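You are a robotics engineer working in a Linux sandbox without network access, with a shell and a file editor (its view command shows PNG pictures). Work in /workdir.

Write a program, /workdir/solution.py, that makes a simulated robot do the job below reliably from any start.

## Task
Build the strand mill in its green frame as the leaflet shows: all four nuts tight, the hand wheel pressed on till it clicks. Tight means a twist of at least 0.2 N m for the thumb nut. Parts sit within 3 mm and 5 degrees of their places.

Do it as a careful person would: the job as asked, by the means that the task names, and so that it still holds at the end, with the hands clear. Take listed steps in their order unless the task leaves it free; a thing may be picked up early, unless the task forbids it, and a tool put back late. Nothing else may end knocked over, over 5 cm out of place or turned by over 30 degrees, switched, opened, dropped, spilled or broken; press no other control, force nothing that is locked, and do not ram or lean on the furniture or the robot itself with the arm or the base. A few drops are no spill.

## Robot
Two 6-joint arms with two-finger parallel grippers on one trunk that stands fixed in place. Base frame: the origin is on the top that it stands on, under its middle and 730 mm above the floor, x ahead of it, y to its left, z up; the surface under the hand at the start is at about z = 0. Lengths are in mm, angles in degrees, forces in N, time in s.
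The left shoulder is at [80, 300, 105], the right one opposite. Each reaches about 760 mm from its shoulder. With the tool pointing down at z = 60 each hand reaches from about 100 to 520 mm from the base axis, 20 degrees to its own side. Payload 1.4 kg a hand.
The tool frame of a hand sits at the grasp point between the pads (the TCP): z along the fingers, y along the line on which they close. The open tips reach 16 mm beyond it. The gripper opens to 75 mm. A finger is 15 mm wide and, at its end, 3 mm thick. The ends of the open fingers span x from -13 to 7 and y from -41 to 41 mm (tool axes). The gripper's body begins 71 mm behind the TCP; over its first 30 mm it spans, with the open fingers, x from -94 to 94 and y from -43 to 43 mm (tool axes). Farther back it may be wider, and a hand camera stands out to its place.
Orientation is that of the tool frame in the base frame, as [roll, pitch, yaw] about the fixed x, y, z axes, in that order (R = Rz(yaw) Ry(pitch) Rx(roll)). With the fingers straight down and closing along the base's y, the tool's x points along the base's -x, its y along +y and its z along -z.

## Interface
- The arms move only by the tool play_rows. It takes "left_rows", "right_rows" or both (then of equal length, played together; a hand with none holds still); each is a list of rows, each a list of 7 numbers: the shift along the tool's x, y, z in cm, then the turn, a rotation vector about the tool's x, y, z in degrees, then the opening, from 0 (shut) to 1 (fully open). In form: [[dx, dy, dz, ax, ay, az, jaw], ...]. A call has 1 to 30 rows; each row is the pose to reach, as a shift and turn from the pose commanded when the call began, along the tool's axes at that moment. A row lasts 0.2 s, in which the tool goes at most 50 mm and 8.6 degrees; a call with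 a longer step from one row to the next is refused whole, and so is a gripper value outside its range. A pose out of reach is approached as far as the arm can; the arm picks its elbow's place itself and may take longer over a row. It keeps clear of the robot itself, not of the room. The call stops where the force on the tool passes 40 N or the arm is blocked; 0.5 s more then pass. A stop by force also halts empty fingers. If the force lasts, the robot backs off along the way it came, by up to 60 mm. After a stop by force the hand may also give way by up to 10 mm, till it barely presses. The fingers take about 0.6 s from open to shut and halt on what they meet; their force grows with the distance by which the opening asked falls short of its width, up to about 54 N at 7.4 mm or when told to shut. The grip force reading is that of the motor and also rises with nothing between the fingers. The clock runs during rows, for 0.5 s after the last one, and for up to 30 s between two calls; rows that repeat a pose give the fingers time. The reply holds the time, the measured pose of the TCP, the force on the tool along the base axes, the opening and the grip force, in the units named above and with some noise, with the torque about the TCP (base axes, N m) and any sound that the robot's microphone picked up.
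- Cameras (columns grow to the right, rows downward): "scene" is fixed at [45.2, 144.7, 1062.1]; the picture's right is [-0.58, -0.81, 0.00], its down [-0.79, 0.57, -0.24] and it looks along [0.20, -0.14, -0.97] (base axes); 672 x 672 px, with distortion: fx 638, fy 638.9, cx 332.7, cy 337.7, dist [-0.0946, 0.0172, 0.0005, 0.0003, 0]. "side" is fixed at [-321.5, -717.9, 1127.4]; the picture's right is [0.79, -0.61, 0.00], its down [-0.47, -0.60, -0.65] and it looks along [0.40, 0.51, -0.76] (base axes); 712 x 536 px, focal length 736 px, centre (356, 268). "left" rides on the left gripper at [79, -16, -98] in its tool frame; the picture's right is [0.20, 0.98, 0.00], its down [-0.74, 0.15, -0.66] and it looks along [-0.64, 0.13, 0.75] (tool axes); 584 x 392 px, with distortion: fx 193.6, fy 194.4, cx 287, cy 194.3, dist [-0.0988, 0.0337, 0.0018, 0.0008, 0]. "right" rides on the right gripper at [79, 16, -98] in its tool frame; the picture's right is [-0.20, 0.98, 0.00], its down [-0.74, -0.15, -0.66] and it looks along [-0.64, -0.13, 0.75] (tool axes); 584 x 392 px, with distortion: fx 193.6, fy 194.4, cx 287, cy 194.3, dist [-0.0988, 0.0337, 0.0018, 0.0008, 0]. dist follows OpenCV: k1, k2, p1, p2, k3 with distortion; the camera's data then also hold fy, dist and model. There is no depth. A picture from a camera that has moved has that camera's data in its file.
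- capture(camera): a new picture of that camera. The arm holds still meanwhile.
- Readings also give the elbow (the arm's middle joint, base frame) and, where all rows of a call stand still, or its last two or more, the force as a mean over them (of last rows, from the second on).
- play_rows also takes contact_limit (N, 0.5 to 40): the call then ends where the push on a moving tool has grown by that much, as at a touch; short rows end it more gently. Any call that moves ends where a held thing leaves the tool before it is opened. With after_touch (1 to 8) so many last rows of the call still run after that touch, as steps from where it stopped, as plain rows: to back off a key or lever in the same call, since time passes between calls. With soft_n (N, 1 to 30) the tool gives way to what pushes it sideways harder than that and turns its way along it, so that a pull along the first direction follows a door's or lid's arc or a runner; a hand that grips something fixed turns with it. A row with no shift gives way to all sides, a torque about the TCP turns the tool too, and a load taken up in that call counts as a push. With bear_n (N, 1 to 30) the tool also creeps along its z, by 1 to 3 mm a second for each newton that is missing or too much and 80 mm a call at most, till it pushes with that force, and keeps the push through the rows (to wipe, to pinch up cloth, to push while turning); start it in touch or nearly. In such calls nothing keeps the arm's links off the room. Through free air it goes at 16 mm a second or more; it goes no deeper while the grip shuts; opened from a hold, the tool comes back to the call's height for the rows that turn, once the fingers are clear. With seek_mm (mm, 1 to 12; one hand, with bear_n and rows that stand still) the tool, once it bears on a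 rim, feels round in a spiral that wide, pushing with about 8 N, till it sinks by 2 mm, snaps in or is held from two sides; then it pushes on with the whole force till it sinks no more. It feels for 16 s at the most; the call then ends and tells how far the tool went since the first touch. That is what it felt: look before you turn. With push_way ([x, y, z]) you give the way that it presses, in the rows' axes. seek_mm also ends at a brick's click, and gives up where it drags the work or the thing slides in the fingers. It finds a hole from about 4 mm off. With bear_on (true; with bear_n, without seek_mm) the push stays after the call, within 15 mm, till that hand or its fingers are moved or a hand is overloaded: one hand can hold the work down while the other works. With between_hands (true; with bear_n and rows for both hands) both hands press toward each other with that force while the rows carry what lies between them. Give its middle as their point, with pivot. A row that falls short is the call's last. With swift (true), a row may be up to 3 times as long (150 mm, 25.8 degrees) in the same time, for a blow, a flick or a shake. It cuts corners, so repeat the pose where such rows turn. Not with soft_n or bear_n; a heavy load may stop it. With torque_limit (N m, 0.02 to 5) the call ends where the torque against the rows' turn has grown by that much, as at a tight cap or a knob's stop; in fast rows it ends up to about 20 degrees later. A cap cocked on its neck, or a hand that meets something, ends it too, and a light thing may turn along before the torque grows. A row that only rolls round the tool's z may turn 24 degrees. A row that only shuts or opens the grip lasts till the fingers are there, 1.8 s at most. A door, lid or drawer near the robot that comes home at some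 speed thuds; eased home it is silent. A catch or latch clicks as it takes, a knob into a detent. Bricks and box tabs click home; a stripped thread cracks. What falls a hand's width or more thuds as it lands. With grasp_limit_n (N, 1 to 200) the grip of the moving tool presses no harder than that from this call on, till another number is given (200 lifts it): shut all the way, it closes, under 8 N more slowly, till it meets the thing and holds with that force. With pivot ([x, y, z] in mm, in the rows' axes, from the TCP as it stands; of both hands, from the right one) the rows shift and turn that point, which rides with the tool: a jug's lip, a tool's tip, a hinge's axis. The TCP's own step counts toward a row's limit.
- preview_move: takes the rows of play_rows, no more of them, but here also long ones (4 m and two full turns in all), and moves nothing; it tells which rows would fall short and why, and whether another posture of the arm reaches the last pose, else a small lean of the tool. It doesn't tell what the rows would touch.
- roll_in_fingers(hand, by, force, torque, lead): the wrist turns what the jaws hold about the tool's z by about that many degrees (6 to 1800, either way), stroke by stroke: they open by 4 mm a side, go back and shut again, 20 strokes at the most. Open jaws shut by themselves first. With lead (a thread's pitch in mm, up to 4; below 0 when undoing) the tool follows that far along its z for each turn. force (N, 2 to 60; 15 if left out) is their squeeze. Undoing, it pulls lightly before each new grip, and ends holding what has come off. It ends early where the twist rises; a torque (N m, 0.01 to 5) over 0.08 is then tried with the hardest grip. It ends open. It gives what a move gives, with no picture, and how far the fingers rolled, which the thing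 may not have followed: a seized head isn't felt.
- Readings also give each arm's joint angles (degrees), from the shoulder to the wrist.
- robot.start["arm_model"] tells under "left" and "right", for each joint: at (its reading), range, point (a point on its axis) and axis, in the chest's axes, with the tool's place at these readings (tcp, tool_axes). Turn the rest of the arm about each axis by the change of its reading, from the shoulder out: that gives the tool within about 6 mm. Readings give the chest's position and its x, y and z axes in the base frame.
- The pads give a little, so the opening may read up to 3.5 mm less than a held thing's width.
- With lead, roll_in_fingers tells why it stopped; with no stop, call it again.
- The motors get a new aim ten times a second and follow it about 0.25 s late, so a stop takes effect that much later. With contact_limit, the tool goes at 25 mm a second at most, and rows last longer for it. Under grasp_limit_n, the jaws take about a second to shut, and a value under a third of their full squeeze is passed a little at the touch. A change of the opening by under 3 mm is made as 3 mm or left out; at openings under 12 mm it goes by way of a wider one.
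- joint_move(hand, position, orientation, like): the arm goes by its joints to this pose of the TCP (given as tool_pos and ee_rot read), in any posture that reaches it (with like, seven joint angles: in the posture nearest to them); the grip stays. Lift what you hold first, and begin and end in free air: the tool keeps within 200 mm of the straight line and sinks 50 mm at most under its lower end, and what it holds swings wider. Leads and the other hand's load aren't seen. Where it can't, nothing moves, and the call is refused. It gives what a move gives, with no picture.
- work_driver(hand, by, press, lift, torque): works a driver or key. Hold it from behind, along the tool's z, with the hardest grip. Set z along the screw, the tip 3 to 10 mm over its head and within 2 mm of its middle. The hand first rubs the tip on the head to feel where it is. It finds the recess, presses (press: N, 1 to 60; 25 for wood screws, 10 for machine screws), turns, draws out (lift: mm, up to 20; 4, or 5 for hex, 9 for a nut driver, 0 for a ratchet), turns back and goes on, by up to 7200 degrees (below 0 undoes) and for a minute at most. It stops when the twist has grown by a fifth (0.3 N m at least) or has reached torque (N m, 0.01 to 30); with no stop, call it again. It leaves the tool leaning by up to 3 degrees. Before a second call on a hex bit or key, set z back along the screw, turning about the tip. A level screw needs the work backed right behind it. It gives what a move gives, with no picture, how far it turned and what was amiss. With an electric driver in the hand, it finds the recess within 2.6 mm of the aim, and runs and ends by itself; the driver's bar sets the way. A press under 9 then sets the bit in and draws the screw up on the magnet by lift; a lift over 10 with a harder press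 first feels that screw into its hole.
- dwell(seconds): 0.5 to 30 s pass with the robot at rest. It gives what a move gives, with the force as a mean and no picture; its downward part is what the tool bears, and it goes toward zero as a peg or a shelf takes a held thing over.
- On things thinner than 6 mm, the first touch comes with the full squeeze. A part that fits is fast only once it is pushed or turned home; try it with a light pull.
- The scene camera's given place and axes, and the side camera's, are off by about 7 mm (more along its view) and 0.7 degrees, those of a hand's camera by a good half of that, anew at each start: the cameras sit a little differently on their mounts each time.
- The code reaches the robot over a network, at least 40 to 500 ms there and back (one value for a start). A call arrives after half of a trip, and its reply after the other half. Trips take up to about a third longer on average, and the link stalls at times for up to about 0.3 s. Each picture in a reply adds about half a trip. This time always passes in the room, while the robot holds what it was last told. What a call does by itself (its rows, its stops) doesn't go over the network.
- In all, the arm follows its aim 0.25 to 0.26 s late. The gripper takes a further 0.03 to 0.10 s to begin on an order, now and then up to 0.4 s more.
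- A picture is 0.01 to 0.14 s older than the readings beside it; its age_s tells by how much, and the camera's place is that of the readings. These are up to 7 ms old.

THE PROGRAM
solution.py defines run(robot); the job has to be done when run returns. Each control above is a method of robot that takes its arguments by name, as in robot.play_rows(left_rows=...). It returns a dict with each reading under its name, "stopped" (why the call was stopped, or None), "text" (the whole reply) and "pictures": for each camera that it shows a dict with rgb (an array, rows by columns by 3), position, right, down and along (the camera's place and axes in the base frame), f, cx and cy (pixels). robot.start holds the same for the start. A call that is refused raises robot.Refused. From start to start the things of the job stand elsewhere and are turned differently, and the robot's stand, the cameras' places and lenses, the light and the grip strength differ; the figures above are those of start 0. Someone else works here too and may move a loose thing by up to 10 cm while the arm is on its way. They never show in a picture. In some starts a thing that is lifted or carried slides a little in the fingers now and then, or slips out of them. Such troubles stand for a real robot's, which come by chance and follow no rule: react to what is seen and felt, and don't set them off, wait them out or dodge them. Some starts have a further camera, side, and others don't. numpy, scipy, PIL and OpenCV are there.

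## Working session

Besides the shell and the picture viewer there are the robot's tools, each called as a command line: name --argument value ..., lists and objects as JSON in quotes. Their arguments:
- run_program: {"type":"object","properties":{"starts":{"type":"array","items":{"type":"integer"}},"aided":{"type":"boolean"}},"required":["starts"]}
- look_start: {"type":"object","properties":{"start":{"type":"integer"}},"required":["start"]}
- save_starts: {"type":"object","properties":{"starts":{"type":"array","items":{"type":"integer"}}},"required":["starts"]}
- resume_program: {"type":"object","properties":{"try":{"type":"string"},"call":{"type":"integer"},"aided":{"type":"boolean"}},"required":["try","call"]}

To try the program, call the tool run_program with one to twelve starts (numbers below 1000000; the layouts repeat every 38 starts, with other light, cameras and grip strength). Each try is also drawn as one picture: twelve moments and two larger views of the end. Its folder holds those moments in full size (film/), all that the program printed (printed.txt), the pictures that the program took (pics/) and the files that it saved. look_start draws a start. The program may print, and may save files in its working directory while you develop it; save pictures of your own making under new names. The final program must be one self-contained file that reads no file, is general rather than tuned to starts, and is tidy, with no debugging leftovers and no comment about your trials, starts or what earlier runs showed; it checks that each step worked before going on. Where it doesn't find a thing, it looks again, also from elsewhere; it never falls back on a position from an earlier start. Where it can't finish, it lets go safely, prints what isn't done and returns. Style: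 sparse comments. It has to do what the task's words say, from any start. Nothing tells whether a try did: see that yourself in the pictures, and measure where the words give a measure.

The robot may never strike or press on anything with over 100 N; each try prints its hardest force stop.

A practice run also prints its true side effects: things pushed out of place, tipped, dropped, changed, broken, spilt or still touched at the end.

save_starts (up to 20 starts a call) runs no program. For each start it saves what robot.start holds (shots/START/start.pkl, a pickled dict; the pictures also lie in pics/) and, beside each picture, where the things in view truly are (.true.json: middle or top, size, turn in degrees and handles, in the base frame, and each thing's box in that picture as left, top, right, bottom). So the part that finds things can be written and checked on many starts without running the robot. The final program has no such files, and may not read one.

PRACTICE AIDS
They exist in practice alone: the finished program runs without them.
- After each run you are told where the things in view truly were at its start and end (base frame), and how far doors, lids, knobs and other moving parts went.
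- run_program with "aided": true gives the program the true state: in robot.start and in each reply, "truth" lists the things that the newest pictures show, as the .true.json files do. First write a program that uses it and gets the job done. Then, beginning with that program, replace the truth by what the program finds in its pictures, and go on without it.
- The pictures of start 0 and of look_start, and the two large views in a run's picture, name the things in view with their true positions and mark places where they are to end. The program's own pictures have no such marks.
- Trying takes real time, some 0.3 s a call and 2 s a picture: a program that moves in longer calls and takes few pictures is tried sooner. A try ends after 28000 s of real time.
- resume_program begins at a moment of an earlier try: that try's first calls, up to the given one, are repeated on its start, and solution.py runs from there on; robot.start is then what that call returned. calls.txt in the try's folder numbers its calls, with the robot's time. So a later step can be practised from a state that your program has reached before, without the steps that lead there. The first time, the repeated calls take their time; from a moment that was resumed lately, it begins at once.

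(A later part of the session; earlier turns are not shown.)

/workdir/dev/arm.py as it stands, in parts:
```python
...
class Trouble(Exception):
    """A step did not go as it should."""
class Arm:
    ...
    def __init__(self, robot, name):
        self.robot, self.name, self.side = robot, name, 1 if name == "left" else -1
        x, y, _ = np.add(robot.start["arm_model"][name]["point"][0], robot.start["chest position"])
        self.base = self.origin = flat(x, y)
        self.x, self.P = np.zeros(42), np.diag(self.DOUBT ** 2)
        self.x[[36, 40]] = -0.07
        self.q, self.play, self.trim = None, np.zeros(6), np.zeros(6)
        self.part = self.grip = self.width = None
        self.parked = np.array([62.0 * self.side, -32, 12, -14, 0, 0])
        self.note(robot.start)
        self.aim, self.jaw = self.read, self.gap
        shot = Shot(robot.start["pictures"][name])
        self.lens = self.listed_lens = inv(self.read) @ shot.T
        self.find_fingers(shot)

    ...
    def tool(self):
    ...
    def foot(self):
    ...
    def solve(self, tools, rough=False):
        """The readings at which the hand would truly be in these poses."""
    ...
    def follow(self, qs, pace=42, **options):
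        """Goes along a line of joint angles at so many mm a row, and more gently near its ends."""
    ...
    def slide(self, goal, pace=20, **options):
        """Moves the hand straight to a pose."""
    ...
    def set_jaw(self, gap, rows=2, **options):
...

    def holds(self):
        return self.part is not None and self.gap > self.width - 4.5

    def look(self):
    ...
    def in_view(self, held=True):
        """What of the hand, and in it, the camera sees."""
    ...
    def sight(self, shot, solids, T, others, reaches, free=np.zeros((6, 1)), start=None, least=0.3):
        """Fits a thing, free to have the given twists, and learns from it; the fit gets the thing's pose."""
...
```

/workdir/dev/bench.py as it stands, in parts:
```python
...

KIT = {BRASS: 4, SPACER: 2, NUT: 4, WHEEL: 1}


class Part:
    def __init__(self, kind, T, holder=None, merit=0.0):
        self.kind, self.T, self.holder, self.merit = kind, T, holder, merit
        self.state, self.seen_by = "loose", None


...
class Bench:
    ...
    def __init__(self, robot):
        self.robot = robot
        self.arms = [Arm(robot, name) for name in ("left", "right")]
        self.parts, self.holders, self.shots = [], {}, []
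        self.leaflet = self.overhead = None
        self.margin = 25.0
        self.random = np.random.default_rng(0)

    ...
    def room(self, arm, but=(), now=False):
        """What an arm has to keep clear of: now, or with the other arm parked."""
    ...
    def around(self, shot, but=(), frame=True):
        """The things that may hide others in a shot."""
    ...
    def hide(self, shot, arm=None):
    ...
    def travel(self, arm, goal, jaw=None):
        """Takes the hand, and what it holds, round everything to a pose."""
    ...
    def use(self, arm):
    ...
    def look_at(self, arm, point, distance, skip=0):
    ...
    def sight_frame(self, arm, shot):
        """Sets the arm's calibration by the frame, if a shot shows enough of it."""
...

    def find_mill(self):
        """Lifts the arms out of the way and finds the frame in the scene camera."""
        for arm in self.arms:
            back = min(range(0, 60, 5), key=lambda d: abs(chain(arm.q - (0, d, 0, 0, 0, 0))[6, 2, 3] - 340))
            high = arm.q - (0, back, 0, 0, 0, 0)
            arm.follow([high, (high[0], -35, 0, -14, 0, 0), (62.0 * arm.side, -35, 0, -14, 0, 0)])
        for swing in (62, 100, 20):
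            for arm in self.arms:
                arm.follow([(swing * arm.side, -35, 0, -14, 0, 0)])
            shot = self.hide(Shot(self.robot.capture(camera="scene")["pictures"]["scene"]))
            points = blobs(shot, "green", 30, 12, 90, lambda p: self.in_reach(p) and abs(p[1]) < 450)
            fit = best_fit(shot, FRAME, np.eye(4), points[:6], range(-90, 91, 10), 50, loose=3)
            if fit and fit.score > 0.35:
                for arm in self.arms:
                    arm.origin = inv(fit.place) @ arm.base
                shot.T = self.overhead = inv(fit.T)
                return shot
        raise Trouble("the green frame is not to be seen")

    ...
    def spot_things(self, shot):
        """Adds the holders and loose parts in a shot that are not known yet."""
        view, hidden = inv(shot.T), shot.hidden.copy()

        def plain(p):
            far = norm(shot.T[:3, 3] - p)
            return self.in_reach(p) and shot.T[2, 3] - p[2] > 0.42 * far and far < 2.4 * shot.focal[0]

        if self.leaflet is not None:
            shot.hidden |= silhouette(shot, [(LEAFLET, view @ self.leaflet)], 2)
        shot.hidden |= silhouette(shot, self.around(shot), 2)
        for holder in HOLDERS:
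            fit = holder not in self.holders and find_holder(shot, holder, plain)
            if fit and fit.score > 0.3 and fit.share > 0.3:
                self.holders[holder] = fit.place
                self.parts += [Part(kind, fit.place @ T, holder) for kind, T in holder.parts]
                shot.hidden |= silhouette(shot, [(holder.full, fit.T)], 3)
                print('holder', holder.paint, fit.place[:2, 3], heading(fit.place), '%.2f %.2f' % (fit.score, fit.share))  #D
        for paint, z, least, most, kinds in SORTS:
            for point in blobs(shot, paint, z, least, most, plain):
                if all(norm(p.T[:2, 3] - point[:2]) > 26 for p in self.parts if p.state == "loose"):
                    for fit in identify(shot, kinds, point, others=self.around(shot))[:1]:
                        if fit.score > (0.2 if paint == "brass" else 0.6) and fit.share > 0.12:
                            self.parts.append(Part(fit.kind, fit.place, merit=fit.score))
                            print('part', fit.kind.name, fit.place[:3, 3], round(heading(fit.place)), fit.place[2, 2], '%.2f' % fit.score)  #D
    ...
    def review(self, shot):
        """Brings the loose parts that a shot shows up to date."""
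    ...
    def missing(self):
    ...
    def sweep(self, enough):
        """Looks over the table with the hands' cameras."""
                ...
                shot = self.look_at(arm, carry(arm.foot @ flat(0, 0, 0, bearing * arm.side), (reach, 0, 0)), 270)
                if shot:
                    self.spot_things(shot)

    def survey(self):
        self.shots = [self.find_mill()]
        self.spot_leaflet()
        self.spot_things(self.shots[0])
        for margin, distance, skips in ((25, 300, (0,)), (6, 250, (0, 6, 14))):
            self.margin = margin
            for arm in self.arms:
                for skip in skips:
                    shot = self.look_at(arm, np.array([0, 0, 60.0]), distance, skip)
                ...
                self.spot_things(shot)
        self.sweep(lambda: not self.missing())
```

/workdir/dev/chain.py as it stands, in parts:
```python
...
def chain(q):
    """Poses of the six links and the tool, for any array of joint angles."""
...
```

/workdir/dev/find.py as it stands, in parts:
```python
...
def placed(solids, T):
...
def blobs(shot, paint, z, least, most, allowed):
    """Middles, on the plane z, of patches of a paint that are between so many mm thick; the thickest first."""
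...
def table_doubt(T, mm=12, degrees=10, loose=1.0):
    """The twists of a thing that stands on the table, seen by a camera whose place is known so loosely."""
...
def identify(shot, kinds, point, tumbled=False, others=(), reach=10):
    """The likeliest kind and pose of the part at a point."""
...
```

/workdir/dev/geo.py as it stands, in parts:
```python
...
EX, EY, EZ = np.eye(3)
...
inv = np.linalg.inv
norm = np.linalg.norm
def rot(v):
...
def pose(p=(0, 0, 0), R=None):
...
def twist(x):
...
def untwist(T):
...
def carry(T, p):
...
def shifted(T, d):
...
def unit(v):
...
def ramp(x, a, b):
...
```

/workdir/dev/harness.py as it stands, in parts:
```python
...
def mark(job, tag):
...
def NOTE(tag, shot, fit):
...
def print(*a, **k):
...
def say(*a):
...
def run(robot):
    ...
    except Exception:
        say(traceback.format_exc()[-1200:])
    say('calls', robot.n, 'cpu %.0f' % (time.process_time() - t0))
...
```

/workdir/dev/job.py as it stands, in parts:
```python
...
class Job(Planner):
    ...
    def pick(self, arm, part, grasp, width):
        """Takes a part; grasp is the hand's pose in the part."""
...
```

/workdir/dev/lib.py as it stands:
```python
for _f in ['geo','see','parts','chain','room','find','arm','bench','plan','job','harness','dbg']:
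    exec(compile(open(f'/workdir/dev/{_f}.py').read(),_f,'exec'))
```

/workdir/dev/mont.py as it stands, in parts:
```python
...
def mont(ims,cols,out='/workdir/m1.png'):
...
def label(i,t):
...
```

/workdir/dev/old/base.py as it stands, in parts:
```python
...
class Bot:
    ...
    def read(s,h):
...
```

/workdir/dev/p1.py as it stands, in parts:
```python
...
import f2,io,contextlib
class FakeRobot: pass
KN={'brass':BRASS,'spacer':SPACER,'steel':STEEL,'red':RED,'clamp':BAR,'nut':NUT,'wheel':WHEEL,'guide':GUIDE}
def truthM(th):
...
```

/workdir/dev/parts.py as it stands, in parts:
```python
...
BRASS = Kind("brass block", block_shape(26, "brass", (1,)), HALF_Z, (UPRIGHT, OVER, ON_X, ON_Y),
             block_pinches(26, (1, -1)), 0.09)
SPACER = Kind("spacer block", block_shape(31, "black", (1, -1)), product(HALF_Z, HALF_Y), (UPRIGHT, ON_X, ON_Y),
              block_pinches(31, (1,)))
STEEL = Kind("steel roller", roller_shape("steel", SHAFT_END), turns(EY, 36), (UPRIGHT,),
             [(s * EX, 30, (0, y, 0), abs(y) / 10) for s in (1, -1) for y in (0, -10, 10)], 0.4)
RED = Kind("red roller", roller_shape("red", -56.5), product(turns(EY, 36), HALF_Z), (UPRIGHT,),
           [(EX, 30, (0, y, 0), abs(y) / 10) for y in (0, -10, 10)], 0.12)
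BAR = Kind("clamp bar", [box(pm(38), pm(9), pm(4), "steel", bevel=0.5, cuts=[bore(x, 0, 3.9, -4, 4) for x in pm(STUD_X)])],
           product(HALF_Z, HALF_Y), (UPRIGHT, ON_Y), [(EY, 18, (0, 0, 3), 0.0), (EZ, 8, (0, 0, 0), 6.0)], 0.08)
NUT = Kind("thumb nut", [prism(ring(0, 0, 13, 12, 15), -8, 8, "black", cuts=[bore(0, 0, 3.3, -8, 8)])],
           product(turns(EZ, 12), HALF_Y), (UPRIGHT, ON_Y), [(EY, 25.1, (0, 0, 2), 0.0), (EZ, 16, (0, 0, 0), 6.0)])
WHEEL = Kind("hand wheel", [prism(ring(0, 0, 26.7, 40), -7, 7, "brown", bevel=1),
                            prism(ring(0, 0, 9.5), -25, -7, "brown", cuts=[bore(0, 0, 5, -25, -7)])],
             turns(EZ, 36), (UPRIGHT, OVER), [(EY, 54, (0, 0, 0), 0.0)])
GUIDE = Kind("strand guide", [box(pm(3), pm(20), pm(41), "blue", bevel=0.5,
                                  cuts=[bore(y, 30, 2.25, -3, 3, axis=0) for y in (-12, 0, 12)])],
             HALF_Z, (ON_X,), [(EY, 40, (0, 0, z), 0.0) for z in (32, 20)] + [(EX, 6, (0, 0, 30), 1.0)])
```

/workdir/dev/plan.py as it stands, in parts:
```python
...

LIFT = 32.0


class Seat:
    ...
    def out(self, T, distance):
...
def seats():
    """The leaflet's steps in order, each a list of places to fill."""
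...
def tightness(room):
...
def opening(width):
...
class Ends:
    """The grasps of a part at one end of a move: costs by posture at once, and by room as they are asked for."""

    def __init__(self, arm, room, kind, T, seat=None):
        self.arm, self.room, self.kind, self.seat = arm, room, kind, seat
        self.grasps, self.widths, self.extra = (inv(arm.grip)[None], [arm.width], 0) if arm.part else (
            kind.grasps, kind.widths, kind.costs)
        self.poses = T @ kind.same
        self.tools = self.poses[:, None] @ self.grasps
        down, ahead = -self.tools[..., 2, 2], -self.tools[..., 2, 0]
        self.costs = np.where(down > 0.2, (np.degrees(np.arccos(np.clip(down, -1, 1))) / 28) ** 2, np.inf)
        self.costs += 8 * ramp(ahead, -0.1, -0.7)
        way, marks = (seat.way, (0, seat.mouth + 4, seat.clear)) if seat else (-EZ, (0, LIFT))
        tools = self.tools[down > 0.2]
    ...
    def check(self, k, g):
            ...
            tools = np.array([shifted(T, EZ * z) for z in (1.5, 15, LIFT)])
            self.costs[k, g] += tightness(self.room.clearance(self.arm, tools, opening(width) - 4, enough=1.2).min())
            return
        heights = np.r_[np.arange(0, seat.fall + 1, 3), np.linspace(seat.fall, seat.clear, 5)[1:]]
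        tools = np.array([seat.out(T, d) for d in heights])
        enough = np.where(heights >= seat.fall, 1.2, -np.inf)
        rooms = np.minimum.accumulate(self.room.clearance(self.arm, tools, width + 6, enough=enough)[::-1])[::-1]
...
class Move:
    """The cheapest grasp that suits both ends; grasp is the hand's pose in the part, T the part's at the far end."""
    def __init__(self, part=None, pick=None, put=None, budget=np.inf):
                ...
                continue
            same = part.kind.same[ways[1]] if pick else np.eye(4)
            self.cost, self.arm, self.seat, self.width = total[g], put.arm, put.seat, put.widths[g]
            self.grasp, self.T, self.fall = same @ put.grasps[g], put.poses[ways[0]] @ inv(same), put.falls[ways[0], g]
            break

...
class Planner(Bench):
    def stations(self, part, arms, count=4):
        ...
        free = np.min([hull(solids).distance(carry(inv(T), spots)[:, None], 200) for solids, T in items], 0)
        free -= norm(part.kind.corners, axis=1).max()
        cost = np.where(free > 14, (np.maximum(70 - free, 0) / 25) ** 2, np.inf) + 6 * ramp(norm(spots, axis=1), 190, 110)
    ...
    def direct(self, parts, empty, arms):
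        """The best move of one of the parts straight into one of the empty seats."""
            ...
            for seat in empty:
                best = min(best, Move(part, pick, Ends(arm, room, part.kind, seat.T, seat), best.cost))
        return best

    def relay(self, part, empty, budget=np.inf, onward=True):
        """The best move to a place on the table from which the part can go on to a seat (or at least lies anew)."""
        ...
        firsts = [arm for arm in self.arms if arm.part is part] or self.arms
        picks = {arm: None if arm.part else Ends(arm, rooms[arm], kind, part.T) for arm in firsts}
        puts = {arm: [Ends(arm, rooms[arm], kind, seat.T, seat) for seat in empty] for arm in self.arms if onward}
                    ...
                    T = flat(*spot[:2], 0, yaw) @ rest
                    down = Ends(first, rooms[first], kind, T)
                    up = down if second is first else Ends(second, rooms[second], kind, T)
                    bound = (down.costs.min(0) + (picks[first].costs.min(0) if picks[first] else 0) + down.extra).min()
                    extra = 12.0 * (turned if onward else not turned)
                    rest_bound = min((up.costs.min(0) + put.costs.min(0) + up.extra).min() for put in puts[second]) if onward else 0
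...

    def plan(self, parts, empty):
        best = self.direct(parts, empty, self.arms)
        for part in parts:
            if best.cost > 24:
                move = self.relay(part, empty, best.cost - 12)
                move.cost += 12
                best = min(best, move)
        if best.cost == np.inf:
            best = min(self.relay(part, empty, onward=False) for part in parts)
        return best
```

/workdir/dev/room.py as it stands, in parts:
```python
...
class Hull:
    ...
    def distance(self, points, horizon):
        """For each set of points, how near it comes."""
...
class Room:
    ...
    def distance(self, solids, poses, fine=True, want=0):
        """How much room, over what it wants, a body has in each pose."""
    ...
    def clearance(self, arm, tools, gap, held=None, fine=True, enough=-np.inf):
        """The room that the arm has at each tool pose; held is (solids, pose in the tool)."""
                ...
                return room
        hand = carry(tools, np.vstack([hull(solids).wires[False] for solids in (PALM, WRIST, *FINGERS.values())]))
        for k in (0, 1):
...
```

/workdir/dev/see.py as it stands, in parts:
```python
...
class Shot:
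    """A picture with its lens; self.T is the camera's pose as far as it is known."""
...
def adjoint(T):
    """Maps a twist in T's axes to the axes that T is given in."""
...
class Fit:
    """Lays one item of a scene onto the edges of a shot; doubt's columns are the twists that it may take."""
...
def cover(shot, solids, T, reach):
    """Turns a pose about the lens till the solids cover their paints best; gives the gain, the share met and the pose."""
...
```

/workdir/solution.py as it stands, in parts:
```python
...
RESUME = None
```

```bash
cd /workdir/dev; python3 - <<'E'
exec(open('/workdir/dev/lib.py').read())
o=pickle.load(open('../runs/012_start0/prev.pkl','rb'))
y=np.array(['short' in t for q,t in o]);Q=np.array([q for q,t in o]);L=chain(Q)
from scipy.optimize import minimize
# distance of tool-fixed points from the first axis
def rad(p):return norm(carry(L[:,6],np.array([p]))[:,0,:2],axis=1)
pts={'tcp':(0,0,0),'palm':(-44,0,-83),'wrist':(-44,0,-166),'cam':(85,0,-105),'palm+':(0,0,-83)}
for k,p in pts.items():
    r=rad(p);s=np.argsort(r);print(k,''.join('X' if v else '.' for v in y[s]),r[s][::20].round())
r=rad(pts['cam']);w=rad(pts['palm+']);t=rad((0,0,0))
im=np.full((500,1000,3),255,np.uint8)
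for a,b,c,v in zip(r,w,t,y):
    cv2.circle(im,(int(a*2.5),int(b*2.5)),4,(0,0,255) if v else (0,160,0),-1);cv2.circle(im,(500+int(c*2.5),int(b*2.5)),4,(0,0,255) if v else (0,160,0),-1)
for g in range(0,200,20):label(im[int(g*2.5):,:],g);label(im[:,int(g*2.5):],g);label(im[:,500+int(g*2.5):],g)
mont([im],1)
E
```

```text
tcp XXXXXXXXXXXX.XXXXXXXXXXXXXXXXXXXXXXXXXXXXXXXXXX.XX..XXXX.XXX.XX.XXXXXXXXXXXX..XX.XXXXXXXXX.XX....XXX.X.X.X.X.X.X.....X.X...XX.X...X....X......X.X..X.X.X.X.XX.XX [ 70.  80.  93. 100. 108. 116. 124. 130.]
palm XXXXXXXXXXXXXXXXXXXXXXXXXXXXXXXXXXXXXXXXXXXXXXXXXXXXXXXXXXXXXXXXXXXXXXXXXXXX..X..XXXXXXXX...X..XXX..XX..X.......X......X.X.XXXX.X....X..X..XX.X...X....X.X...... [ 71. 106. 118. 126. 138. 150. 157. 169.]
wrist XXXXXXXXXXXXXXXXXXXXXXXXXXXXXXXXXXXXXXXXXXXXX.XXXXX.XXXXXX.XXXXXXXXXXXX.XXXXXX.X.X.XXX.X.XXX.X..XX.XX.X...XX.XX.XXXX.X....X..X.XX...X...XX..X..X........X....... [ 67. 100. 116. 129. 145. 157. 171. 190.]
cam XXXXXXXXXXXXXXXXXXX.X.XXXXXXX.XXXXXXX.X.XX.XXX.XX.XXXXXX....XX..X.X.XXX.X..X.X.XX.X.XXX.X...X.XX.XXX.XXX..XXX...XX..XXX.XX..XXXXXXX...XXXXXXXXX...XXXX.XX.X..X.. [  9.  48.  65.  76.  97. 106. 129. 150.]
palm+ XXXXXXXXXXXXXXXXXXXXXXXXXXXXXXXXXXXXXXXXXXXXXXXXXXXXXXXXXXXXXXXXXXX.X.XX.XXXX...XXXXX.XX.X.XXX.XXXXXXXX.........XXXXXXX..X..X.XX.X.X.X...........X.............. [ 54.  85.  92. 102. 114. 120. 130. 140.]
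```

View /workdir/m1.png

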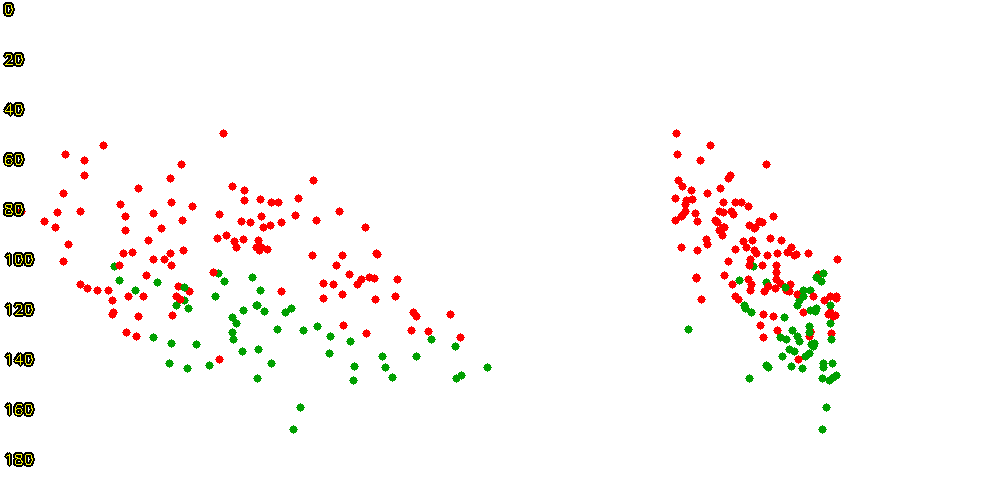

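```bash
cd /workdir/dev; python3 - <<'E'
s=open('room.py').read()
a=s.index("        hand = carry(tools, np.vstack")
s=s[:a]+'''        return np.minimum(room, own_room(inv(arm.foot) @ tools))


def own_room(tools):
    """How far the palm and the camera stay from the arm's own shoulder; the poses are given from its foot."""
    p = carry(tools, np.array([(-44, 0, -83), (85, 0, -105.0)]))
    p[..., 2] = np.maximum(p[..., 2] - 150, 0)
    return (norm(p, axis=-1) - (136, 52)).min(-1)
'''
open('room.py','w').write(s)

s=open('arm.py').read()
s=s.replace('''    def holds(self):''','''    def may_reach(self, tool):
        """Asks the robot whether its own body is in the way of a pose."""
        q = self.solve(tool)
        poses = self.base @ chain(np.array([(self.q[0], -10, 20, -25, 0, 0), (q[0], -10, 40, -35, 0, q[5]), q]))[:, 6]
        rows = np.c_[untwist(inv(self.aim) @ poses) * (0.1, 0.1, 0.1, 1, 1, 1), np.full(3, self.jaw / 75)]
        return "row 3" not in self.robot.preview_move(**{self.name + "_rows": rows.tolist()})["text"]

    def holds(self):''')
open('arm.py','w').write(s)

s=open('plan.py').read()
s=s.replace('''LIFT = 32.0
''','''LIFT = 32.0
SKEWS = twist(np.array([(0, 0, 0, a, b, c) for a, b in ((0, 0), (11, 0), (-11, 0), (0, 11), (0, -11)) for c in (0, 15, -15)], float))
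''')
s=s.replace("def __init__(self, arm, room, kind, T, seat=None):","def __init__(self, arm, room, kind, T, seat=None, skews=SKEWS[:1]):")
s=s.replace('''        self.poses = T @ kind.same
''','''        self.same = np.tile(kind.same, (len(skews), 1, 1))
        self.poses = pose(T[:3, 3]) @ np.repeat(skews, len(kind.same), 0) @ pose(R=T[:3, :3]) @ self.same
''').replace('''        self.costs += 8 * ramp(ahead, -0.1, -0.7)
''','''        self.costs += 8 * ramp(ahead, -0.1, -0.7) + np.repeat(norm(untwist(skews), axis=1), len(kind.same))[:, None]
        self.cramp = own_room(inv(arm.foot) @ self.tools)
        self.costs += np.where(self.cramp > 2, 14 * ramp(self.cramp, 40, 0), np.inf)
''').replace('''            self.costs[k, g] += tightness(self.room.clearance(self.arm, tools, opening(width) - 4, enough=1.2).min())
''','''            self.costs[k, g] += tightness(self.room.clearance(self.arm, tools, opening(width) - 4, enough=1.2).min())
            if self.costs[k, g] < np.inf and self.cramp[k, g] < 40 and not self.arm.may_reach(shifted(T, -3 * EZ)):
                self.costs[self.cramp < self.cramp[k, g] + 1] += 3
                self.costs[k, g] = np.inf
''')
s=s.replace('''            same = part.kind.same[ways[1]] if pick else np.eye(4)
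''','''            same = pick.same[ways[1]] if pick else np.eye(4)
''').replace('''            self.grasp, self.T, self.fall = same @ put.grasps[g], put.poses[ways[0]] @ inv(same), put.falls[ways[0], g]
''','''            self.grip, self.T, self.fall = inv(same @ put.grasps[g]), put.poses[ways[0]] @ inv(same), put.falls[ways[0], g]
            self.grasp = inv(part.T) @ pick.tools[ways[1], g] if pick else None
''')
s=s.replace("free -= norm(part.kind.corners, axis=1).max()","free -= min(45, norm(part.kind.corners, axis=1).max())")
s=s.replace("def relay(self, part, empty, budget=np.inf, onward=True):","def relay(self, part, empty, budget=np.inf, onward=True, skews=SKEWS[:1]):")
s=s.replace("Ends(arm, rooms[arm], kind, part.T) for arm in firsts}","Ends(arm, rooms[arm], kind, part.T, skews=skews) for arm in firsts}")
s=s.replace('''                    down = Ends(first, rooms[first], kind, T)
''','''                    if rooms[first].distance(kind.solids, shifted(T, EZ * 10)[None], False)[0] < 9:
                        continue
                    down = Ends(first, rooms[first], kind, T)
''')
s=s.replace('''        if best.cost == np.inf:
            best = min(self.relay(part, empty, onward=False) for part in parts)
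''','''        for onward, skews in ((True, SKEWS), (False, SKEWS[:1]), (False, SKEWS)):
            if best.cost == np.inf:
                best = min(self.relay(part, empty, np.inf, onward, skews) for part in parts)
''')
open('plan.py','w').write(s)
s=open('p1.py').read()
s=s.replace("class FakeRobot: pass","class FakeRobot:\n    def preview_move(s,**k):return {'text':''}")
open('p1.py','w').write(s)
E
(timeout 550 python3 p1.py 20 21 23 & timeout 550 python3 p1.py 25 33 15; wait)
```

```text
20 bra:R9/21 >bra:L50 bra:L12 ste:L6/6 spa:R3/3 spa:L5/3 red:L1 bra:L6/9 >bra:R36 >bra:L51 bra:L13/6 cla:R6/6 cla:R7/6 thu:R4 thu:R5 thu:R5 thu:L8 han:R11 str:R4 29s
21 bra:L8/9 bra:L10/9 >ste:L18 ste:L6/6 spa:L9 >spa:L34 spa:L3/3 red:L1 bra:L3/6 bra:L6/6 cla:L6/6 cla:L7/6 thu:L4 thu:L5 thu:L8 thu:L8 han:R11 str:L4 8s
25 bra:L9/21 bra:L12/21 >ste:L18 ste:L6/6 spa:L2/3 spa:L3/3 red:L1 bra:L3/6 bra:L5/9 cla:L6/6 cla:L7/6 thu:L4 thu:R8 thu:R22 >thu:L23 thu:L5 han:R11 str:R4 47s
23 bra:L8/21 bra:L10/21 >ste:L18 ste:L6/6 spa:L2/3 >spa:L22 spa:L3/3 red:L1 bra:L3/6 bra:L7/9 cla:L6/6 cla:L7/6 thu:L4 thu:L5 thu:L5 thu:L5 han:R12 str:R4 12s
33 bra:L9/21 bra:L10/21 >ste:L18 ste:L6/6 spa:L6/3 >spa:L28 spa:L3/3 red:L1 bra:L3/6 bra:L5/9 cla:L6/6 cla:L7/6 thu:L4 thu:L5 thu:L5 thu:L7 han:R11 str:R4 10s
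15 bra:L8/9 bra:L22/9 >ste:L18 ste:L6/6 spa:L6 >spa:L27 spa:L3/3 red:L1 bra:L3/6 bra:L11/6 cla:L6/6 cla:L7/6 thu:L4 thu:L5 thu:L5 thu:R22 han:R11 str:L4 11s
```

```bash
cd /workdir/dev; python3 - <<'E'
s=open('plan.py').read()
s=s.replace("def __init__(self, arm, room, kind, T, seat=None, skews=SKEWS[:1]):","def __init__(self, arm, room, kind, T, seat=None, held=False, skews=SKEWS[:1]):").replace("[arm.width], 0) if arm.part else (","[arm.width], 0) if held else (")
s=s.replace("Ends(arm, room, part.kind, seat.T, seat), best.cost))","Ends(arm, room, part.kind, seat.T, seat, not pick), best.cost))")
s=s.replace('''                    down = Ends(first, rooms[first], kind, T)
                    up = down if second is first else Ends(second, rooms[second], kind, T)
''','''                    down = Ends(first, rooms[first], kind, T, held=not picks[first])
                    up = down if second is first and picks[first] else Ends(second, rooms[second], kind, T)
''').replace("extra = 12.0 * (turned if onward else not turned)","extra = 30.0 * (turned if onward else not turned)")
a=s.index("    def plan(self")
s=s[:a]+'''    def plan(self, parts, empty):
        best = self.direct(parts, empty, [arm for arm in self.arms if arm.part] or self.arms)
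        for limit, onward, skews in ((24, True, SKEWS[:1]), (50, True, SKEWS), (999, False, SKEWS)):
            for part in parts:
                if best.cost > limit:
                    move = self.relay(part, empty, best.cost - 12, onward, skews)
                    move.cost += 12
                    best = min(best, move)
        return best
'''
open('plan.py','w').write(s)

s=open('bench.py').read()
s=s.replace("KIT = {BRASS: 4, SPACER: 2, NUT: 4, WHEEL: 1}","KIT = {BRASS: 4, SPACER: 2, NUT: 4, WHEEL: 1, STEEL: 1, RED: 1, BAR: 2, GUIDE: 1}")
s=s.replace('''        self.parts, self.holders, self.shots = [], {}, []
''','''        self.parts, self.holders, self.shots, self.fallen, self.mirages = [], {}, [], set(), []
''')
s=s.replace('''            for point in blobs(shot, paint, z, least, most, plain):
                if all(norm(p.T[:2, 3] - point[:2]) > 26 for p in self.parts if p.state == "loose"):
                    for fit in identify(shot, kinds, point, others=self.around(shot))[:1]:
                        if fit.score > (0.2 if paint == "brass" else 0.6) and fit.share > 0.12:
''','''            fallen = bool(self.fallen & set(kinds))
            for point in blobs(shot, paint, z, least, most, plain) if set(kinds) & set(self.missing()) or paint == "brass" else ():
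                taken = [p.T[:2, 3] for p in self.parts if p.state == "loose"] + self.mirages
                if all(norm(p - point[:2]) > 26 for p in taken):
                    for fit in identify(shot, kinds, point, fallen, self.around(shot))[:1]:
                        if fit.score > (0.2 if paint == "brass" else 0.45 if fallen else 0.6) and fit.share > 0.12:
''')
s=s.replace('''    def find_mill(self):''','''    def from_above(self, swing):
        """A picture of the scene camera, with the folded arms swung so far outward."""
        for arm in self.arms:
            if abs(arm.q[0] - swing * arm.side) > 5:
                arm.follow([(swing * arm.side, *arm.parked[1:])])
        shot = Shot(self.robot.capture(camera="scene")["pictures"]["scene"])
        if self.overhead is not None:
            shot.T = self.overhead
        return self.hide(shot)

    def find_mill(self):''')
s=s.replace('''            arm.follow([high, (high[0], -35, 0, -14, 0, 0), (62.0 * arm.side, -35, 0, -14, 0, 0)])
        for swing in (62, 100, 20):
            for arm in self.arms:
                arm.follow([(swing * arm.side, -35, 0, -14, 0, 0)])
            shot = self.hide(Shot(self.robot.capture(camera="scene")["pictures"]["scene"]))
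''','''            arm.follow([high, (high[0], *arm.parked[1:]), arm.parked])
        for swing in SWINGS:
            shot = self.from_above(swing)
''').replace("\n\nclass Part:","SWINGS = 62, 100, 20\n\n\nclass Part:",1)
s=s.replace('''                if shot:
                    self.spot_things(shot)

''','''                if shot:
                    self.review(shot)

    def search(self, enough):
        self.use(None)
        for swing in SWINGS:
            if not enough():
                self.review(self.from_above(swing))
        self.sweep(enough)

''').replace("        self.sweep(lambda: not self.missing())","        self.search(lambda: not self.missing())")
s=s.replace('''        self.use(None)
        for swing in SWINGS:
            if not enough():
                self.review(self.from_above(swing))
''','''        for swing in SWINGS:
            if not enough():
                if swing == SWINGS[0]:
                    self.use(None)
                self.review(self.from_above(swing))
''')
open('bench.py','w').write(s)
s=open('arm.py').read()
s=s.replace("np.array([62.0 * self.side, -32, 12, -14, 0, 0])","np.array([62.0 * self.side, -35, 0, -14, 0, 0])")
open('arm.py','w').write(s)
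E
grep -n "SWINGS =" -B2 -A3 bench.py
cat > job.py <<'E'

# ---------------------------------------------------------------- taking a part and setting it in

class Handler(Planner):
    def locate(self, arm, part, shot, reach=14):
        """Fits a loose part near where it is thought to be."""
        solids, view = part.kind.solids, inv(shot.T)
        if part.holder:
            self.locate_holder(arm, part.holder, shot, reach)
        others = arm.in_view() + self.around(shot, [part])
        start = None if part.holder or part.kind.paint == "steel" else cover(shot, solids, view @ part.T, reach)[2]
        before = arm.tool  #D
        fit = arm.sight(shot, solids, part.T, others, (4, 3, 2, 2), table_doubt(part.T, *(2, 2) * bool(part.holder), loose=0), start)
        print('  locate %s %.2f n%.0f s%.1f' % (part.kind.name, fit.score, fit.count, fit.surprise), fit.good, self.robot.n, untwist(inv(part.T) @ fit.place)[[0, 1, 5]], untwist(inv(before) @ arm.tool))  #D
        NOTE('locate', shot, fit)  #D
        if fit.good:
            part.T = fit.place
        return fit.good

    def locate_holder(self, arm, holder, shot, reach):
        T, parts = self.holders[holder], [p for p in self.parts if p.holder is holder]
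        solids = holder.solids + [s for p in parts for s in placed(p.kind.solids, inv(T) @ p.T)]
        start = cover(shot, solids, inv(shot.T) @ T, reach)[2] if reach > 14 else None
        fit = arm.sight(shot, solids, T, arm.in_view(), (7, 5, 3, 2, 2), table_doubt(T, reach / 4, 1, 0), start, 0.25)
        print('  holder %.2f n%.0f s%.1f' % (fit.score, fit.count, fit.surprise), fit.good, untwist(inv(T) @ fit.place)[[0, 1, 5]])  #D
        NOTE('holder', shot, fit)  #D
        if fit.good:
            self.holders[holder] = fit.place
            for part in parts:
                part.T = fit.place @ inv(T) @ part.T

    def recognise(self, part, shot):
        """Makes out anew what a loose part is and how it lies."""
        kinds = [kind for kind in KIT if kind.paint == part.kind.paint]
        fits = []
        for tumbled in (False, True):
            if not fits or fits[0].score < 0.5 or self.fallen & set(kinds):
                fits = identify(shot, kinds, part.T[:3, 3], tumbled, self.around(shot, [part]), 20)
        print('  recognise', [(f.kind.name[:5], '%.2f %.0f %.2f %.1f' % (f.score, f.merit, getattr(f, 'ribs', 0), f.place[2, 2])) for f in fits[:3]])  #D
        if fits and fits[0].score > 0.3:
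            part.kind, part.T = fits[0].kind, fits[0].place
            self.parts = [p for p in self.parts if p is part or p.state != "loose" or norm(p.T[:3, 3] - part.T[:3, 3]) > 15]
            return True

    def inspect(self, arm, part):
        """Looks at a part and its neighbours from near by; a part that is not there is forgotten."""
        for skip in (0, 10):
            shot = self.look_at(arm, part.T[:3, 3], 190, skip)
            if shot is None:
                raise Trouble(f"the {arm.name} hand cannot look at the {part.kind.name}")
            if (part.holder or self.recognise(part, shot)) and self.locate(arm, part, shot, 25 if part.holder else 4):
                part.seen_by = arm
                return self.review(shot)
            self.review(shot)
            if part not in self.parts:
                return
        self.parts.remove(part)
        self.mirages.append(part.T[:2, 3])
        say('mirage', part.kind.name, part.T[:3, 3], self.robot.n)  #D

    def see_grip(self, arm, shot, slid=False):
        """Fits the held part; a free fit is believed only where it is clearly the better one."""
        solids, T = arm.part.kind.solids, inv(arm.lens) @ arm.grip
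        others = arm.in_view(False) + self.around(shot)
        axes = adjoint(inv(arm.grip))
        fit = Fit(shot, [(solids, T)] + others, 0, axes @ np.diag([1, 0.2, 1, 0.2, 0.3, 0.2]), (3, 2, 2))
        free = Fit(shot, [(solids, T)] + others, 0, axes @ np.diag([5, 0.3, 5, 0.6, 10, 0.6]), (9, 6, 4, 3, 2, 2))
        print('  grip %.2f n%.0f s%.1f' % (fit.score, fit.count, fit.surprise), self.robot.n, untwist(arm.lens @ fit.T @ inv(arm.grip)), 'free %.2f n%.0f' % (free.score, free.count), untwist(arm.lens @ free.T @ inv(arm.grip)))  #D
        if free.count > 1.3 * fit.count + 5 or slid and free.count > fit.count:
            fit = free
            say('slid', arm.part.kind.name, self.robot.n, untwist(arm.lens @ free.T @ inv(arm.grip)))  #D
        NOTE('grip', shot, fit)  #D
        arm.grip = arm.lens @ fit.T
        return fit.score > 0.25

    def pick(self, move):
        arm, part = move.arm, move.part
        part.seen_by = None
        self.use(arm)
        self.travel(arm, shifted(part.T @ move.grasp, EZ * LIFT), opening(move.width))
        for height, within, reach in ((LIFT, 0, 14), (20, 1.5, 5), (0, 1.0, 3)):
            if within and norm(arm.reach(shifted(part.T @ move.grasp, EZ * height), within)[:3]) > 4:
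                raise Trouble(f"the {arm.name} hand does not get to the {part.kind.name}")
            if not self.locate(arm, part, self.hide(arm.look(), arm), reach):
                raise Trouble(f"the {part.kind.name} is not where it was")
        arm.set_jaw(0, 3)
        print('  gap', arm.gap, move.width, arm.reply[arm.name + '_finger_force'])  #D
        if not -4.5 < arm.gap - move.width < 2:
            raise Trouble(f"the fingers did not get hold of the {part.kind.name}")
        grip = inv(arm.tool) @ part.T
        across = move.grip[1, :3]
        skew = np.degrees(np.cross(grip[:3, :3] @ across, EY))
        arm.grip = pose((grip[0, 3], move.grip[1, 3], grip[2, 3]), rot(skew) @ grip[:3, :3])
        arm.part, arm.width, part.state, part.holder = part, move.width, "held", None
        arm.slide(shifted(arm.tool, EZ * LIFT))
        self.see_grip(arm, arm.look(), norm(skew) > 6)

    def let_go(self, arm, width, state):
        part = arm.part
        arm.set_jaw(min(75, width), 3)
        part.T, part.state, arm.part = arm.tool @ arm.grip, state, None

    def set_down(self, move):
        arm, part = move.arm, move.part
        self.travel(arm, shifted(move.T, EZ * LIFT) @ inv(arm.grip))
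        self.see_grip(arm, arm.look())
        arm.reach(shifted(move.T, EZ * 8) @ inv(arm.grip), 1.5)
        for height in range(3, -14, -2):
            arm.slide(shifted(move.T, EZ * height) @ inv(arm.grip), 4)
            if (arm.tool @ arm.grip)[2, 3] - move.T[2, 3] - height > 2.5:
                break
        arm.slide(shifted(move.T, EZ * (height + 1.5)) @ inv(arm.grip), 4)
        say('set down', part.kind.name, move.T[:2, 3], height, self.robot.n)  #D
        self.let_go(arm, arm.width + 4, "loose")
        arm.set_jaw(opening(arm.width))
        part.T = move.T
        arm.slide(shifted(arm.tool, EZ * LIFT))

    def hover(self, move, height, within):
        arm = move.arm
        miss = arm.reach(move.seat.out(move.T, height) @ inv(arm.grip), within)
        shot = self.hide(arm.look(), arm)
        if not self.sight_frame(arm, shot) or not self.see_grip(arm, shot):
            say('unsure over', move.seat.name, self.robot.n)  #D
        print('  hover', height, miss, '->', untwist(pose(-move.T[:3, 3]) @ arm.tool @ arm.grip @ inv(move.T) @ pose(move.T[:3, 3])))  #D

    def press(self, arm, seat, T, height, pace=4):
        """Asks for the held part to come so near its seat; gives how far it trails."""
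        goal = seat.out(T, height)
        arm.slide(goal @ inv(arm.grip), pace)
        lag = goal[:3, 3] - (arm.tool @ arm.grip)[:3, 3]
        print('  press %.1f' % height, 'lag', lag, 'force', arm.force, self.robot.n)  #D
        return lag

    def feel_in(self, arm, seat, T):
        """Bears lightly on the seat's mouth and feels for it; gives the seat's pose as felt."""
        ray = arm.tool[:3, :3] @ -arm.lens[:3, 3]
        along = unit(ray - seat.way * (ray @ seat.way))
        across = np.cross(along, seat.way)
        pattern = [(a, b) for b in (0, 0.9, -0.9) for a in (1.5, 3, 4.5, 1.5, -1.5, -3, -4.5, -1.5)]
        offset, height, blocked = np.zeros(3), seat.mouth, np.inf
        while True:
            lag = self.press(arm, seat, shifted(T, offset), height)
            behind = lag @ seat.way
            if behind < 2.5:
                if height + behind < min(seat.mouth - 6, blocked - 3):
                    return shifted(T, offset - lag + seat.way * behind)
                height -= 2.5
            elif pattern:
                blocked = height + behind
                a, b = pattern.pop(0)
                offset = a * along + b * across
            else:
                raise Trouble(f"the {seat.name} does not go in")

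    def approach(self, move):
        arm, seat = move.arm, move.seat
        self.travel(arm, seat.out(move.T, seat.clear) @ inv(arm.grip))
        self.hover(move, seat.clear, 1.5)
        if seat.clear > seat.mouth + 30:
            self.hover(move, seat.clear - 10, 1.0)
        self.hover(move, seat.mouth + 5, 0.7)

    def insert(self, move):
        arm, seat, part = move.arm, move.seat, move.part
        self.approach(move)
        n = self.robot.n  #D
        felt = self.feel_in(arm, seat, move.T)
        say(seat.name, arm.name, 'felt', felt[:2, 3] - move.T[:2, 3], 'in', self.robot.n - n)  #D
        low = move.fall or -2
        for height in np.linspace(seat.mouth - 10, low, int((seat.mouth - low) / 12) + 2)[1:]:
            self.press(arm, seat, felt, height, 8)
        self.let_go(arm, arm.width + 6, "placed")
        part.T, seat.part = move.T, part
        arm.slide(seat.out(felt, seat.clear) @ inv(arm.grip))
        self.check(arm, seat)

    def check(self, arm, seat):
        shot, part = self.hide(arm.look(), arm), seat.part
        self.sight_frame(arm, shot)
        view = inv(shot.T)
        doubt = adjoint(pose(R=part.T[:3, :3].T)) @ np.diag([*(0.5 + 3 * np.abs(seat.way)), 0.5, 0.5, 0.5])
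        fit = Fit(shot, [(part.kind.solids, view @ part.T)] + arm.in_view() + self.around(shot, [part]), 0, doubt, (5, 3, 2, 2))
        print('  check %.2f n%.0f' % (fit.score, fit.count), (shot.T @ fit.T)[:3, 3] - part.T[:3, 3], self.robot.n)  #D
        NOTE('check', shot, fit)  #D


# ---------------------------------------------------------------- the job

class Job(Handler):
    def __init__(self, robot):
        super().__init__(robot)
        self.steps, self.sought = seats(), []

    def fetch(self, empty):
        """Finds, looks at and picks up a part for one of the seats."""
        def parts():
            return [p for p in self.parts if p.state == "loose" and p.kind is empty[0].kind]

        for _ in range(12):
            if self.missing() not in ([], self.sought) or not parts():
                self.search(lambda: not self.missing())
                self.sought = self.missing()
            if not parts():
                raise Trouble(f"no {empty[0].kind.name} is to be seen")
            move = self.plan(parts(), empty)
            seen = [p for p in parts() if p.seen_by]
            if seen and move.part not in seen:
                other = self.plan(seen, empty)
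                move = other if other.cost < move.cost + 6 else move
            if move.cost == np.inf:
                raise Trouble(f"no way to take a {empty[0].kind.name}")
            print('plan', move.part.kind.name, move.part.T[:3, 3], move.arm.name, move.seat and move.seat.name, '%.0f' % move.cost, move.fall)  #D
            if move.part.seen_by is move.arm:
                self.pick(move)
                return move
            self.inspect(move.arm, move.part)
        raise Trouble(f"no {empty[0].kind.name} stays where it is seen")

    def with_grip(self, move, empty):
        """The rest of a move, given how the part lies in the hand."""
        arm, part = move.arm, move.part
        rest = Move(part, None, Ends(arm, self.room(arm), part.kind, move.T, move.seat, True))
        return rest if rest.cost < np.inf else self.plan([part], empty)

    def advance(self, empty):
        move = self.with_grip(self.fetch(empty), empty)
        if move.cost == np.inf:
            raise Trouble("no way to put down what the hand holds")
        if not move.seat:
            self.set_down(move)
        elif move.part.kind in (NUT, WHEEL):
            self.approach(move)
            self.move = move
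            mark(self, 'over ' + move.seat.name)  #D
            raise SystemError
        else:
            self.insert(move)

    def build(self):
        for step in self.steps:
            for attempt in range(12):
                empty = [seat for seat in step if not seat.part]
                if not empty:
                    break
                self.advance(empty)
                mark(self, 'done')  #D
E
cat > x1.py <<'E'
def experiment(job):
    if not RESUME:
        job.survey()
        mark(job,'surveyed')
    job.build()
E
python3 build.py x1.py; sed -i 's/say(traceback.format_exc()\[-1200:\])/print(traceback.format_exc()); say(robot.n, traceback.format_exc()[-260:])/' harness.py;  python3 build.py x1.py
```

```text
3-
4-KIT = {BRASS: 4, SPACER: 2, NUT: 4, WHEEL: 1, STEEL: 1, RED: 1, BAR: 2, GUIDE: 1}
5:SWINGS = 62, 100, 20
6-
7-
8-class Part:
1803 lines
1803 lines
```

run_program --starts '[0,5,4]' --aided true

```text
start 0: the program ran to its end; ended at 479 s after 388 calls; force stops 0; side effects: sm nut0 is still touched; picture: runs/013_start0/film.png
truly, at the start (base frame, mm): brass bearing block middle [187.0, 70.0, 13.0], turned -85.0 degrees; black spacer block middle [121.0, 129.0, 16.0], turned -109.0 degrees; brass bearing block middle [382.0, 41.0, 13.0], turned -79.0 degrees; brass bearing block middle [121.0, 46.0, 13.0], turned 6.0 degrees; black spacer block middle [95.0, -152.0, 16.0], turned 145.0 degrees; brass bearing block middle [285.0, 135.0, 13.0], turned -94.0 degrees; steel roller middle [253.0, 234.0, 25.0], turned 0.0 degrees; red rubber roller middle [317.0, 245.0, 25.0], turned 0.0 degrees; clamp bar middle [365.0, -246.0, 18.0], turned -90.0 degrees; clamp bar middle [365.0, -304.0, 18.0], turned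 -90.0 degrees; blue strand guide middle [335.0, -410.0, 46.0], turned -90.0 degrees; thumb nut middle [493.0, -278.0, 8.0], turned 157.0 degrees; thumb nut middle [406.0, -181.0, 8.0], turned -20.0 degrees; thumb nut middle [241.0, 37.0, 8.0], turned 27.0 degrees; thumb nut middle [132.0, -243.0, 8.0], turned 78.0 degrees; wooden hand wheel middle [228.0, -381.0, 16.0], turned -35.0 degrees
truly, at the end (base frame, mm): brass bearing block middle [335.0, -45.0, 58.0], turned -90.0 degrees; black spacer block middle [335.0, -135.0, 87.0], turned 90.0 degrees; brass bearing block middle [335.0, -135.0, 115.0], turned -90.0 degrees; brass bearing block middle [335.0, -135.0, 58.0], turned -90.0 degrees; black spacer block middle [335.0, -45.0, 87.0], turned -90.0 degrees; brass bearing block middle [335.0, -45.0, 115.0], turned -90.0 degrees; steel roller middle [335.0, -102.0, 71.0], turned 180.0 degrees; red rubber roller middle [335.0, -89.0, 102.0], turned -180.0 degrees; clamp bar middle [336.0, -45.0, 133.0], turned -90.0 degrees; clamp bar middle [334.0, -135.0, 133.0], turned -91.0 degrees; blue strand guide middle [335.0, -410.0, 46.0], turned -90.0 degrees; thumb nut middle [308.0, -134.0, 161.0], turned 164.0 degrees; thumb nut middle [406.0, -181.0, 8.0], turned -20.0 degrees; thumb nut middle [241.0, 37.0, 8.0], turned 27.0 degrees; thumb nut middle [132.0, -243.0, 8.0], turned 78.0 degrees; wooden hand wheel middle [228.0, -381.0, 16.0], turned -35.0 degrees
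gone brass block [-148.53  159.41   13.  ] -0.76 24
lower right brass block right felt [-0.04  0.67] in 4
lower left brass block right felt [0.1  0.25] in 4
steel roller left felt [-0.51  0.88] in 4
right spacer block right felt [-0.06  0.01] in 4
left spacer block left felt [0.67 0.09] in 3
red roller left felt [0.42 0.86] in 4
upper right brass block right felt [ 0.12 -0.43] in 4
upper left brass block right felt [0.16 0.14] in 4
right clamp bar right felt [ 0.1  -0.61] in 3
left clamp bar right felt [ 0.52 -0.03] in 4
388 ^^^^^^^^^^^^
  File "solution.py", line 1801, in experiment
    job.build()
    ~~~~~~~~~^^
  File "solution.py", line 1684, in build
    self.advance(empty)
    ~~~~~~~~~~~~^^^^^^^
  File "solution.py", line 1674, in advance
    raise SystemError
SystemError

calls 388 cpu 31

start 5: the program ran to its end; ended at 191 s after 103 calls; force stops 0; side effects: none; picture: runs/013_start5/film.png
truly, at the start (base frame, mm): brass bearing block middle [162.0, 188.0, 13.0], turned -76.0 degrees; black spacer block middle [429.0, -55.0, 16.0], turned 8.0 degrees; brass bearing block middle [410.0, 230.0, 13.0], turned -71.0 degrees; brass bearing block middle [393.0, 320.0, 13.0], turned 120.0 degrees; black spacer block middle [214.0, 34.0, 16.0], turned -168.0 degrees; brass bearing block middle [263.0, 269.0, 13.0], turned -128.0 degrees; steel roller middle [253.0, 384.0, 25.0], turned 0.0 degrees; red rubber roller middle [317.0, 395.0, 25.0], turned 0.0 degrees; clamp bar middle [365.0, -96.0, 18.0], turned -90.0 degrees; clamp bar middle [365.0, -154.0, 18.0], turned -90.0 degrees; blue strand guide middle [335.0, -260.0, 46.0], turned -90.0 degrees; thumb nut middle [451.0, -208.0, 8.0], turned -44.0 degrees; thumb nut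 middle [298.0, -348.0, 8.0], turned 6.0 degrees; thumb nut middle [259.0, -227.0, 8.0], turned 45.0 degrees; thumb nut middle [185.0, 92.0, 8.0], turned -119.0 degrees; wooden hand wheel middle [248.0, -71.0, 16.0], turned 91.0 degrees
truly, at the end (base frame, mm): brass bearing block middle [335.0, 15.0, 58.0], turned -90.0 degrees; black spacer block middle [429.0, -55.0, 16.0], turned 8.0 degrees; brass bearing block middle [410.0, 230.0, 13.0], turned -71.0 degrees; brass bearing block middle [335.0, 105.0, 58.0], turned 90.0 degrees; black spacer block middle [214.0, 34.0, 16.0], turned -168.0 degrees; brass bearing block middle [263.0, 269.0, 13.0], turned -128.0 degrees; steel roller middle [253.0, 384.0, 25.0], turned 0.0 degrees; red rubber roller middle [317.0, 395.0, 25.0], turned 0.0 degrees; clamp bar middle [365.0, -96.0, 18.0], turned -90.0 degrees; clamp bar middle [365.0, -154.0, 18.0], turned -90.0 degrees; blue strand guide middle [335.0, -260.0, 46.0], turned -90.0 degrees; thumb nut middle [451.0, -208.0, 8.0], turned -44.0 degrees; thumb nut middle [298.0, -348.0, 8.0], turned 6.0 degrees; thumb nut middle [259.0, -227.0, 8.0], turned 45.0 degrees; thumb nut middle [185.0, 92.0, 8.0], turned -119.0 degrees; wooden hand wheel middle [248.0, -71.0, 16.0], turned 91.0 degrees
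lower left brass block left felt [0.35 0.25] in 4
lower right brass block left felt [0.93 0.26] in 5
103 ~~~~~~~~~^^^^^^^
  File "solution.py", line 1653, in fetch
    self.pick(move)
    ~~~~~~~~~^^^^^^
  File "solution.py", line 1523, in pick
    raise Trouble(f"the {part.kind.name} is not where it was")
<run_path>.Trouble: the steel roller is not where it was

calls 103 cpu 11

start 4: the program ran to its end; ended at 325 s after 160 calls; force stops 0; side effects: none; picture: runs/013_start4/film.png
truly, at the start (base frame, mm): brass bearing block middle [283.0, -14.0, 13.0], turned 134.0 degrees; black spacer block middle [443.0, 13.0, 16.0], turned -7.0 degrees; brass bearing block middle [341.0, 252.0, 13.0], turned -84.0 degrees; brass bearing block middle [433.0, 88.0, 13.0], turned -9.0 degrees; black spacer block middle [502.0, 403.0, 16.0], turned -126.0 degrees; brass bearing block middle [432.0, 296.0, 13.0], turned -72.0 degrees; steel roller middle [253.0, 434.0, 25.0], turned 0.0 degrees; red rubber roller middle [317.0, 445.0, 25.0], turned 0.0 degrees; clamp bar middle [365.0, -46.0, 18.0], turned -90.0 degrees; clamp bar middle [365.0, -104.0, 18.0], turned -90.0 degrees; blue strand guide middle [335.0, -210.0, 46.0], turned -90.0 degrees; thumb nut middle [224.0, 245.0, 8.0], turned -168.0 degrees; thumb nut middle [207.0, -237.0, 8.0], turned 31.0 degrees; thumb nut middle [47.0, -150.0, 8.0], turned 86.0 degrees; thumb nut middle [462.0, -172.0, 8.0], turned -126.0 degrees; wooden hand wheel middle [477.0, -243.0, 16.0], turned 168.0 degrees
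truly, at the end (base frame, mm): brass bearing block middle [335.0, 65.0, 58.0], turned 90.0 degrees; black spacer block middle [443.0, 13.0, 16.0], turned -7.0 degrees; brass bearing block middle [341.0, 252.0, 13.0], turned -84.0 degrees; brass bearing block middle [335.0, 155.0, 58.0], turned 90.0 degrees; black spacer block middle [502.0, 403.0, 16.0], turned -126.0 degrees; brass bearing block middle [432.0, 296.0, 13.0], turned -72.0 degrees; steel roller middle [253.0, 434.0, 25.0], turned 0.0 degrees; red rubber roller middle [317.0, 445.0, 25.0], turned 0.0 degrees; clamp bar middle [365.0, -46.0, 18.0], turned -90.0 degrees; clamp bar middle [365.0, -104.0, 18.0], turned -90.0 degrees; blue strand guide middle [335.0, -210.0, 46.0], turned -90.0 degrees; thumb nut middle [224.0, 245.0, 8.0], turned -168.0 degrees; thumb nut middle [207.0, -237.0, 8.0], turned 31.0 degrees; thumb nut middle [47.0, -150.0, 8.0], turned 86.0 degrees; thumb nut middle [462.0, -172.0, 8.0], turned -126.0 degrees; wooden hand wheel middle [477.0, -243.0, 16.0], turned 168.0 degrees
lower left brass block left felt [ 0.66 -0.14] in 3
lower right brass block right felt [-0.01  0.95] in 3
mirage steel roller [-81.01 336.01  25.  ] 94
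160  in advance
    move = self.with_grip(self.fetch(empty), empty)
                          ~~~~~~~~~~^^^^^^^
  File "solution.py", line 1643, in fetch
    raise Trouble(f"no {empty[0].kind.name} is to be seen")
<run_path>.Trouble: no steel roller is to be seen

calls 160 cpu 13
```

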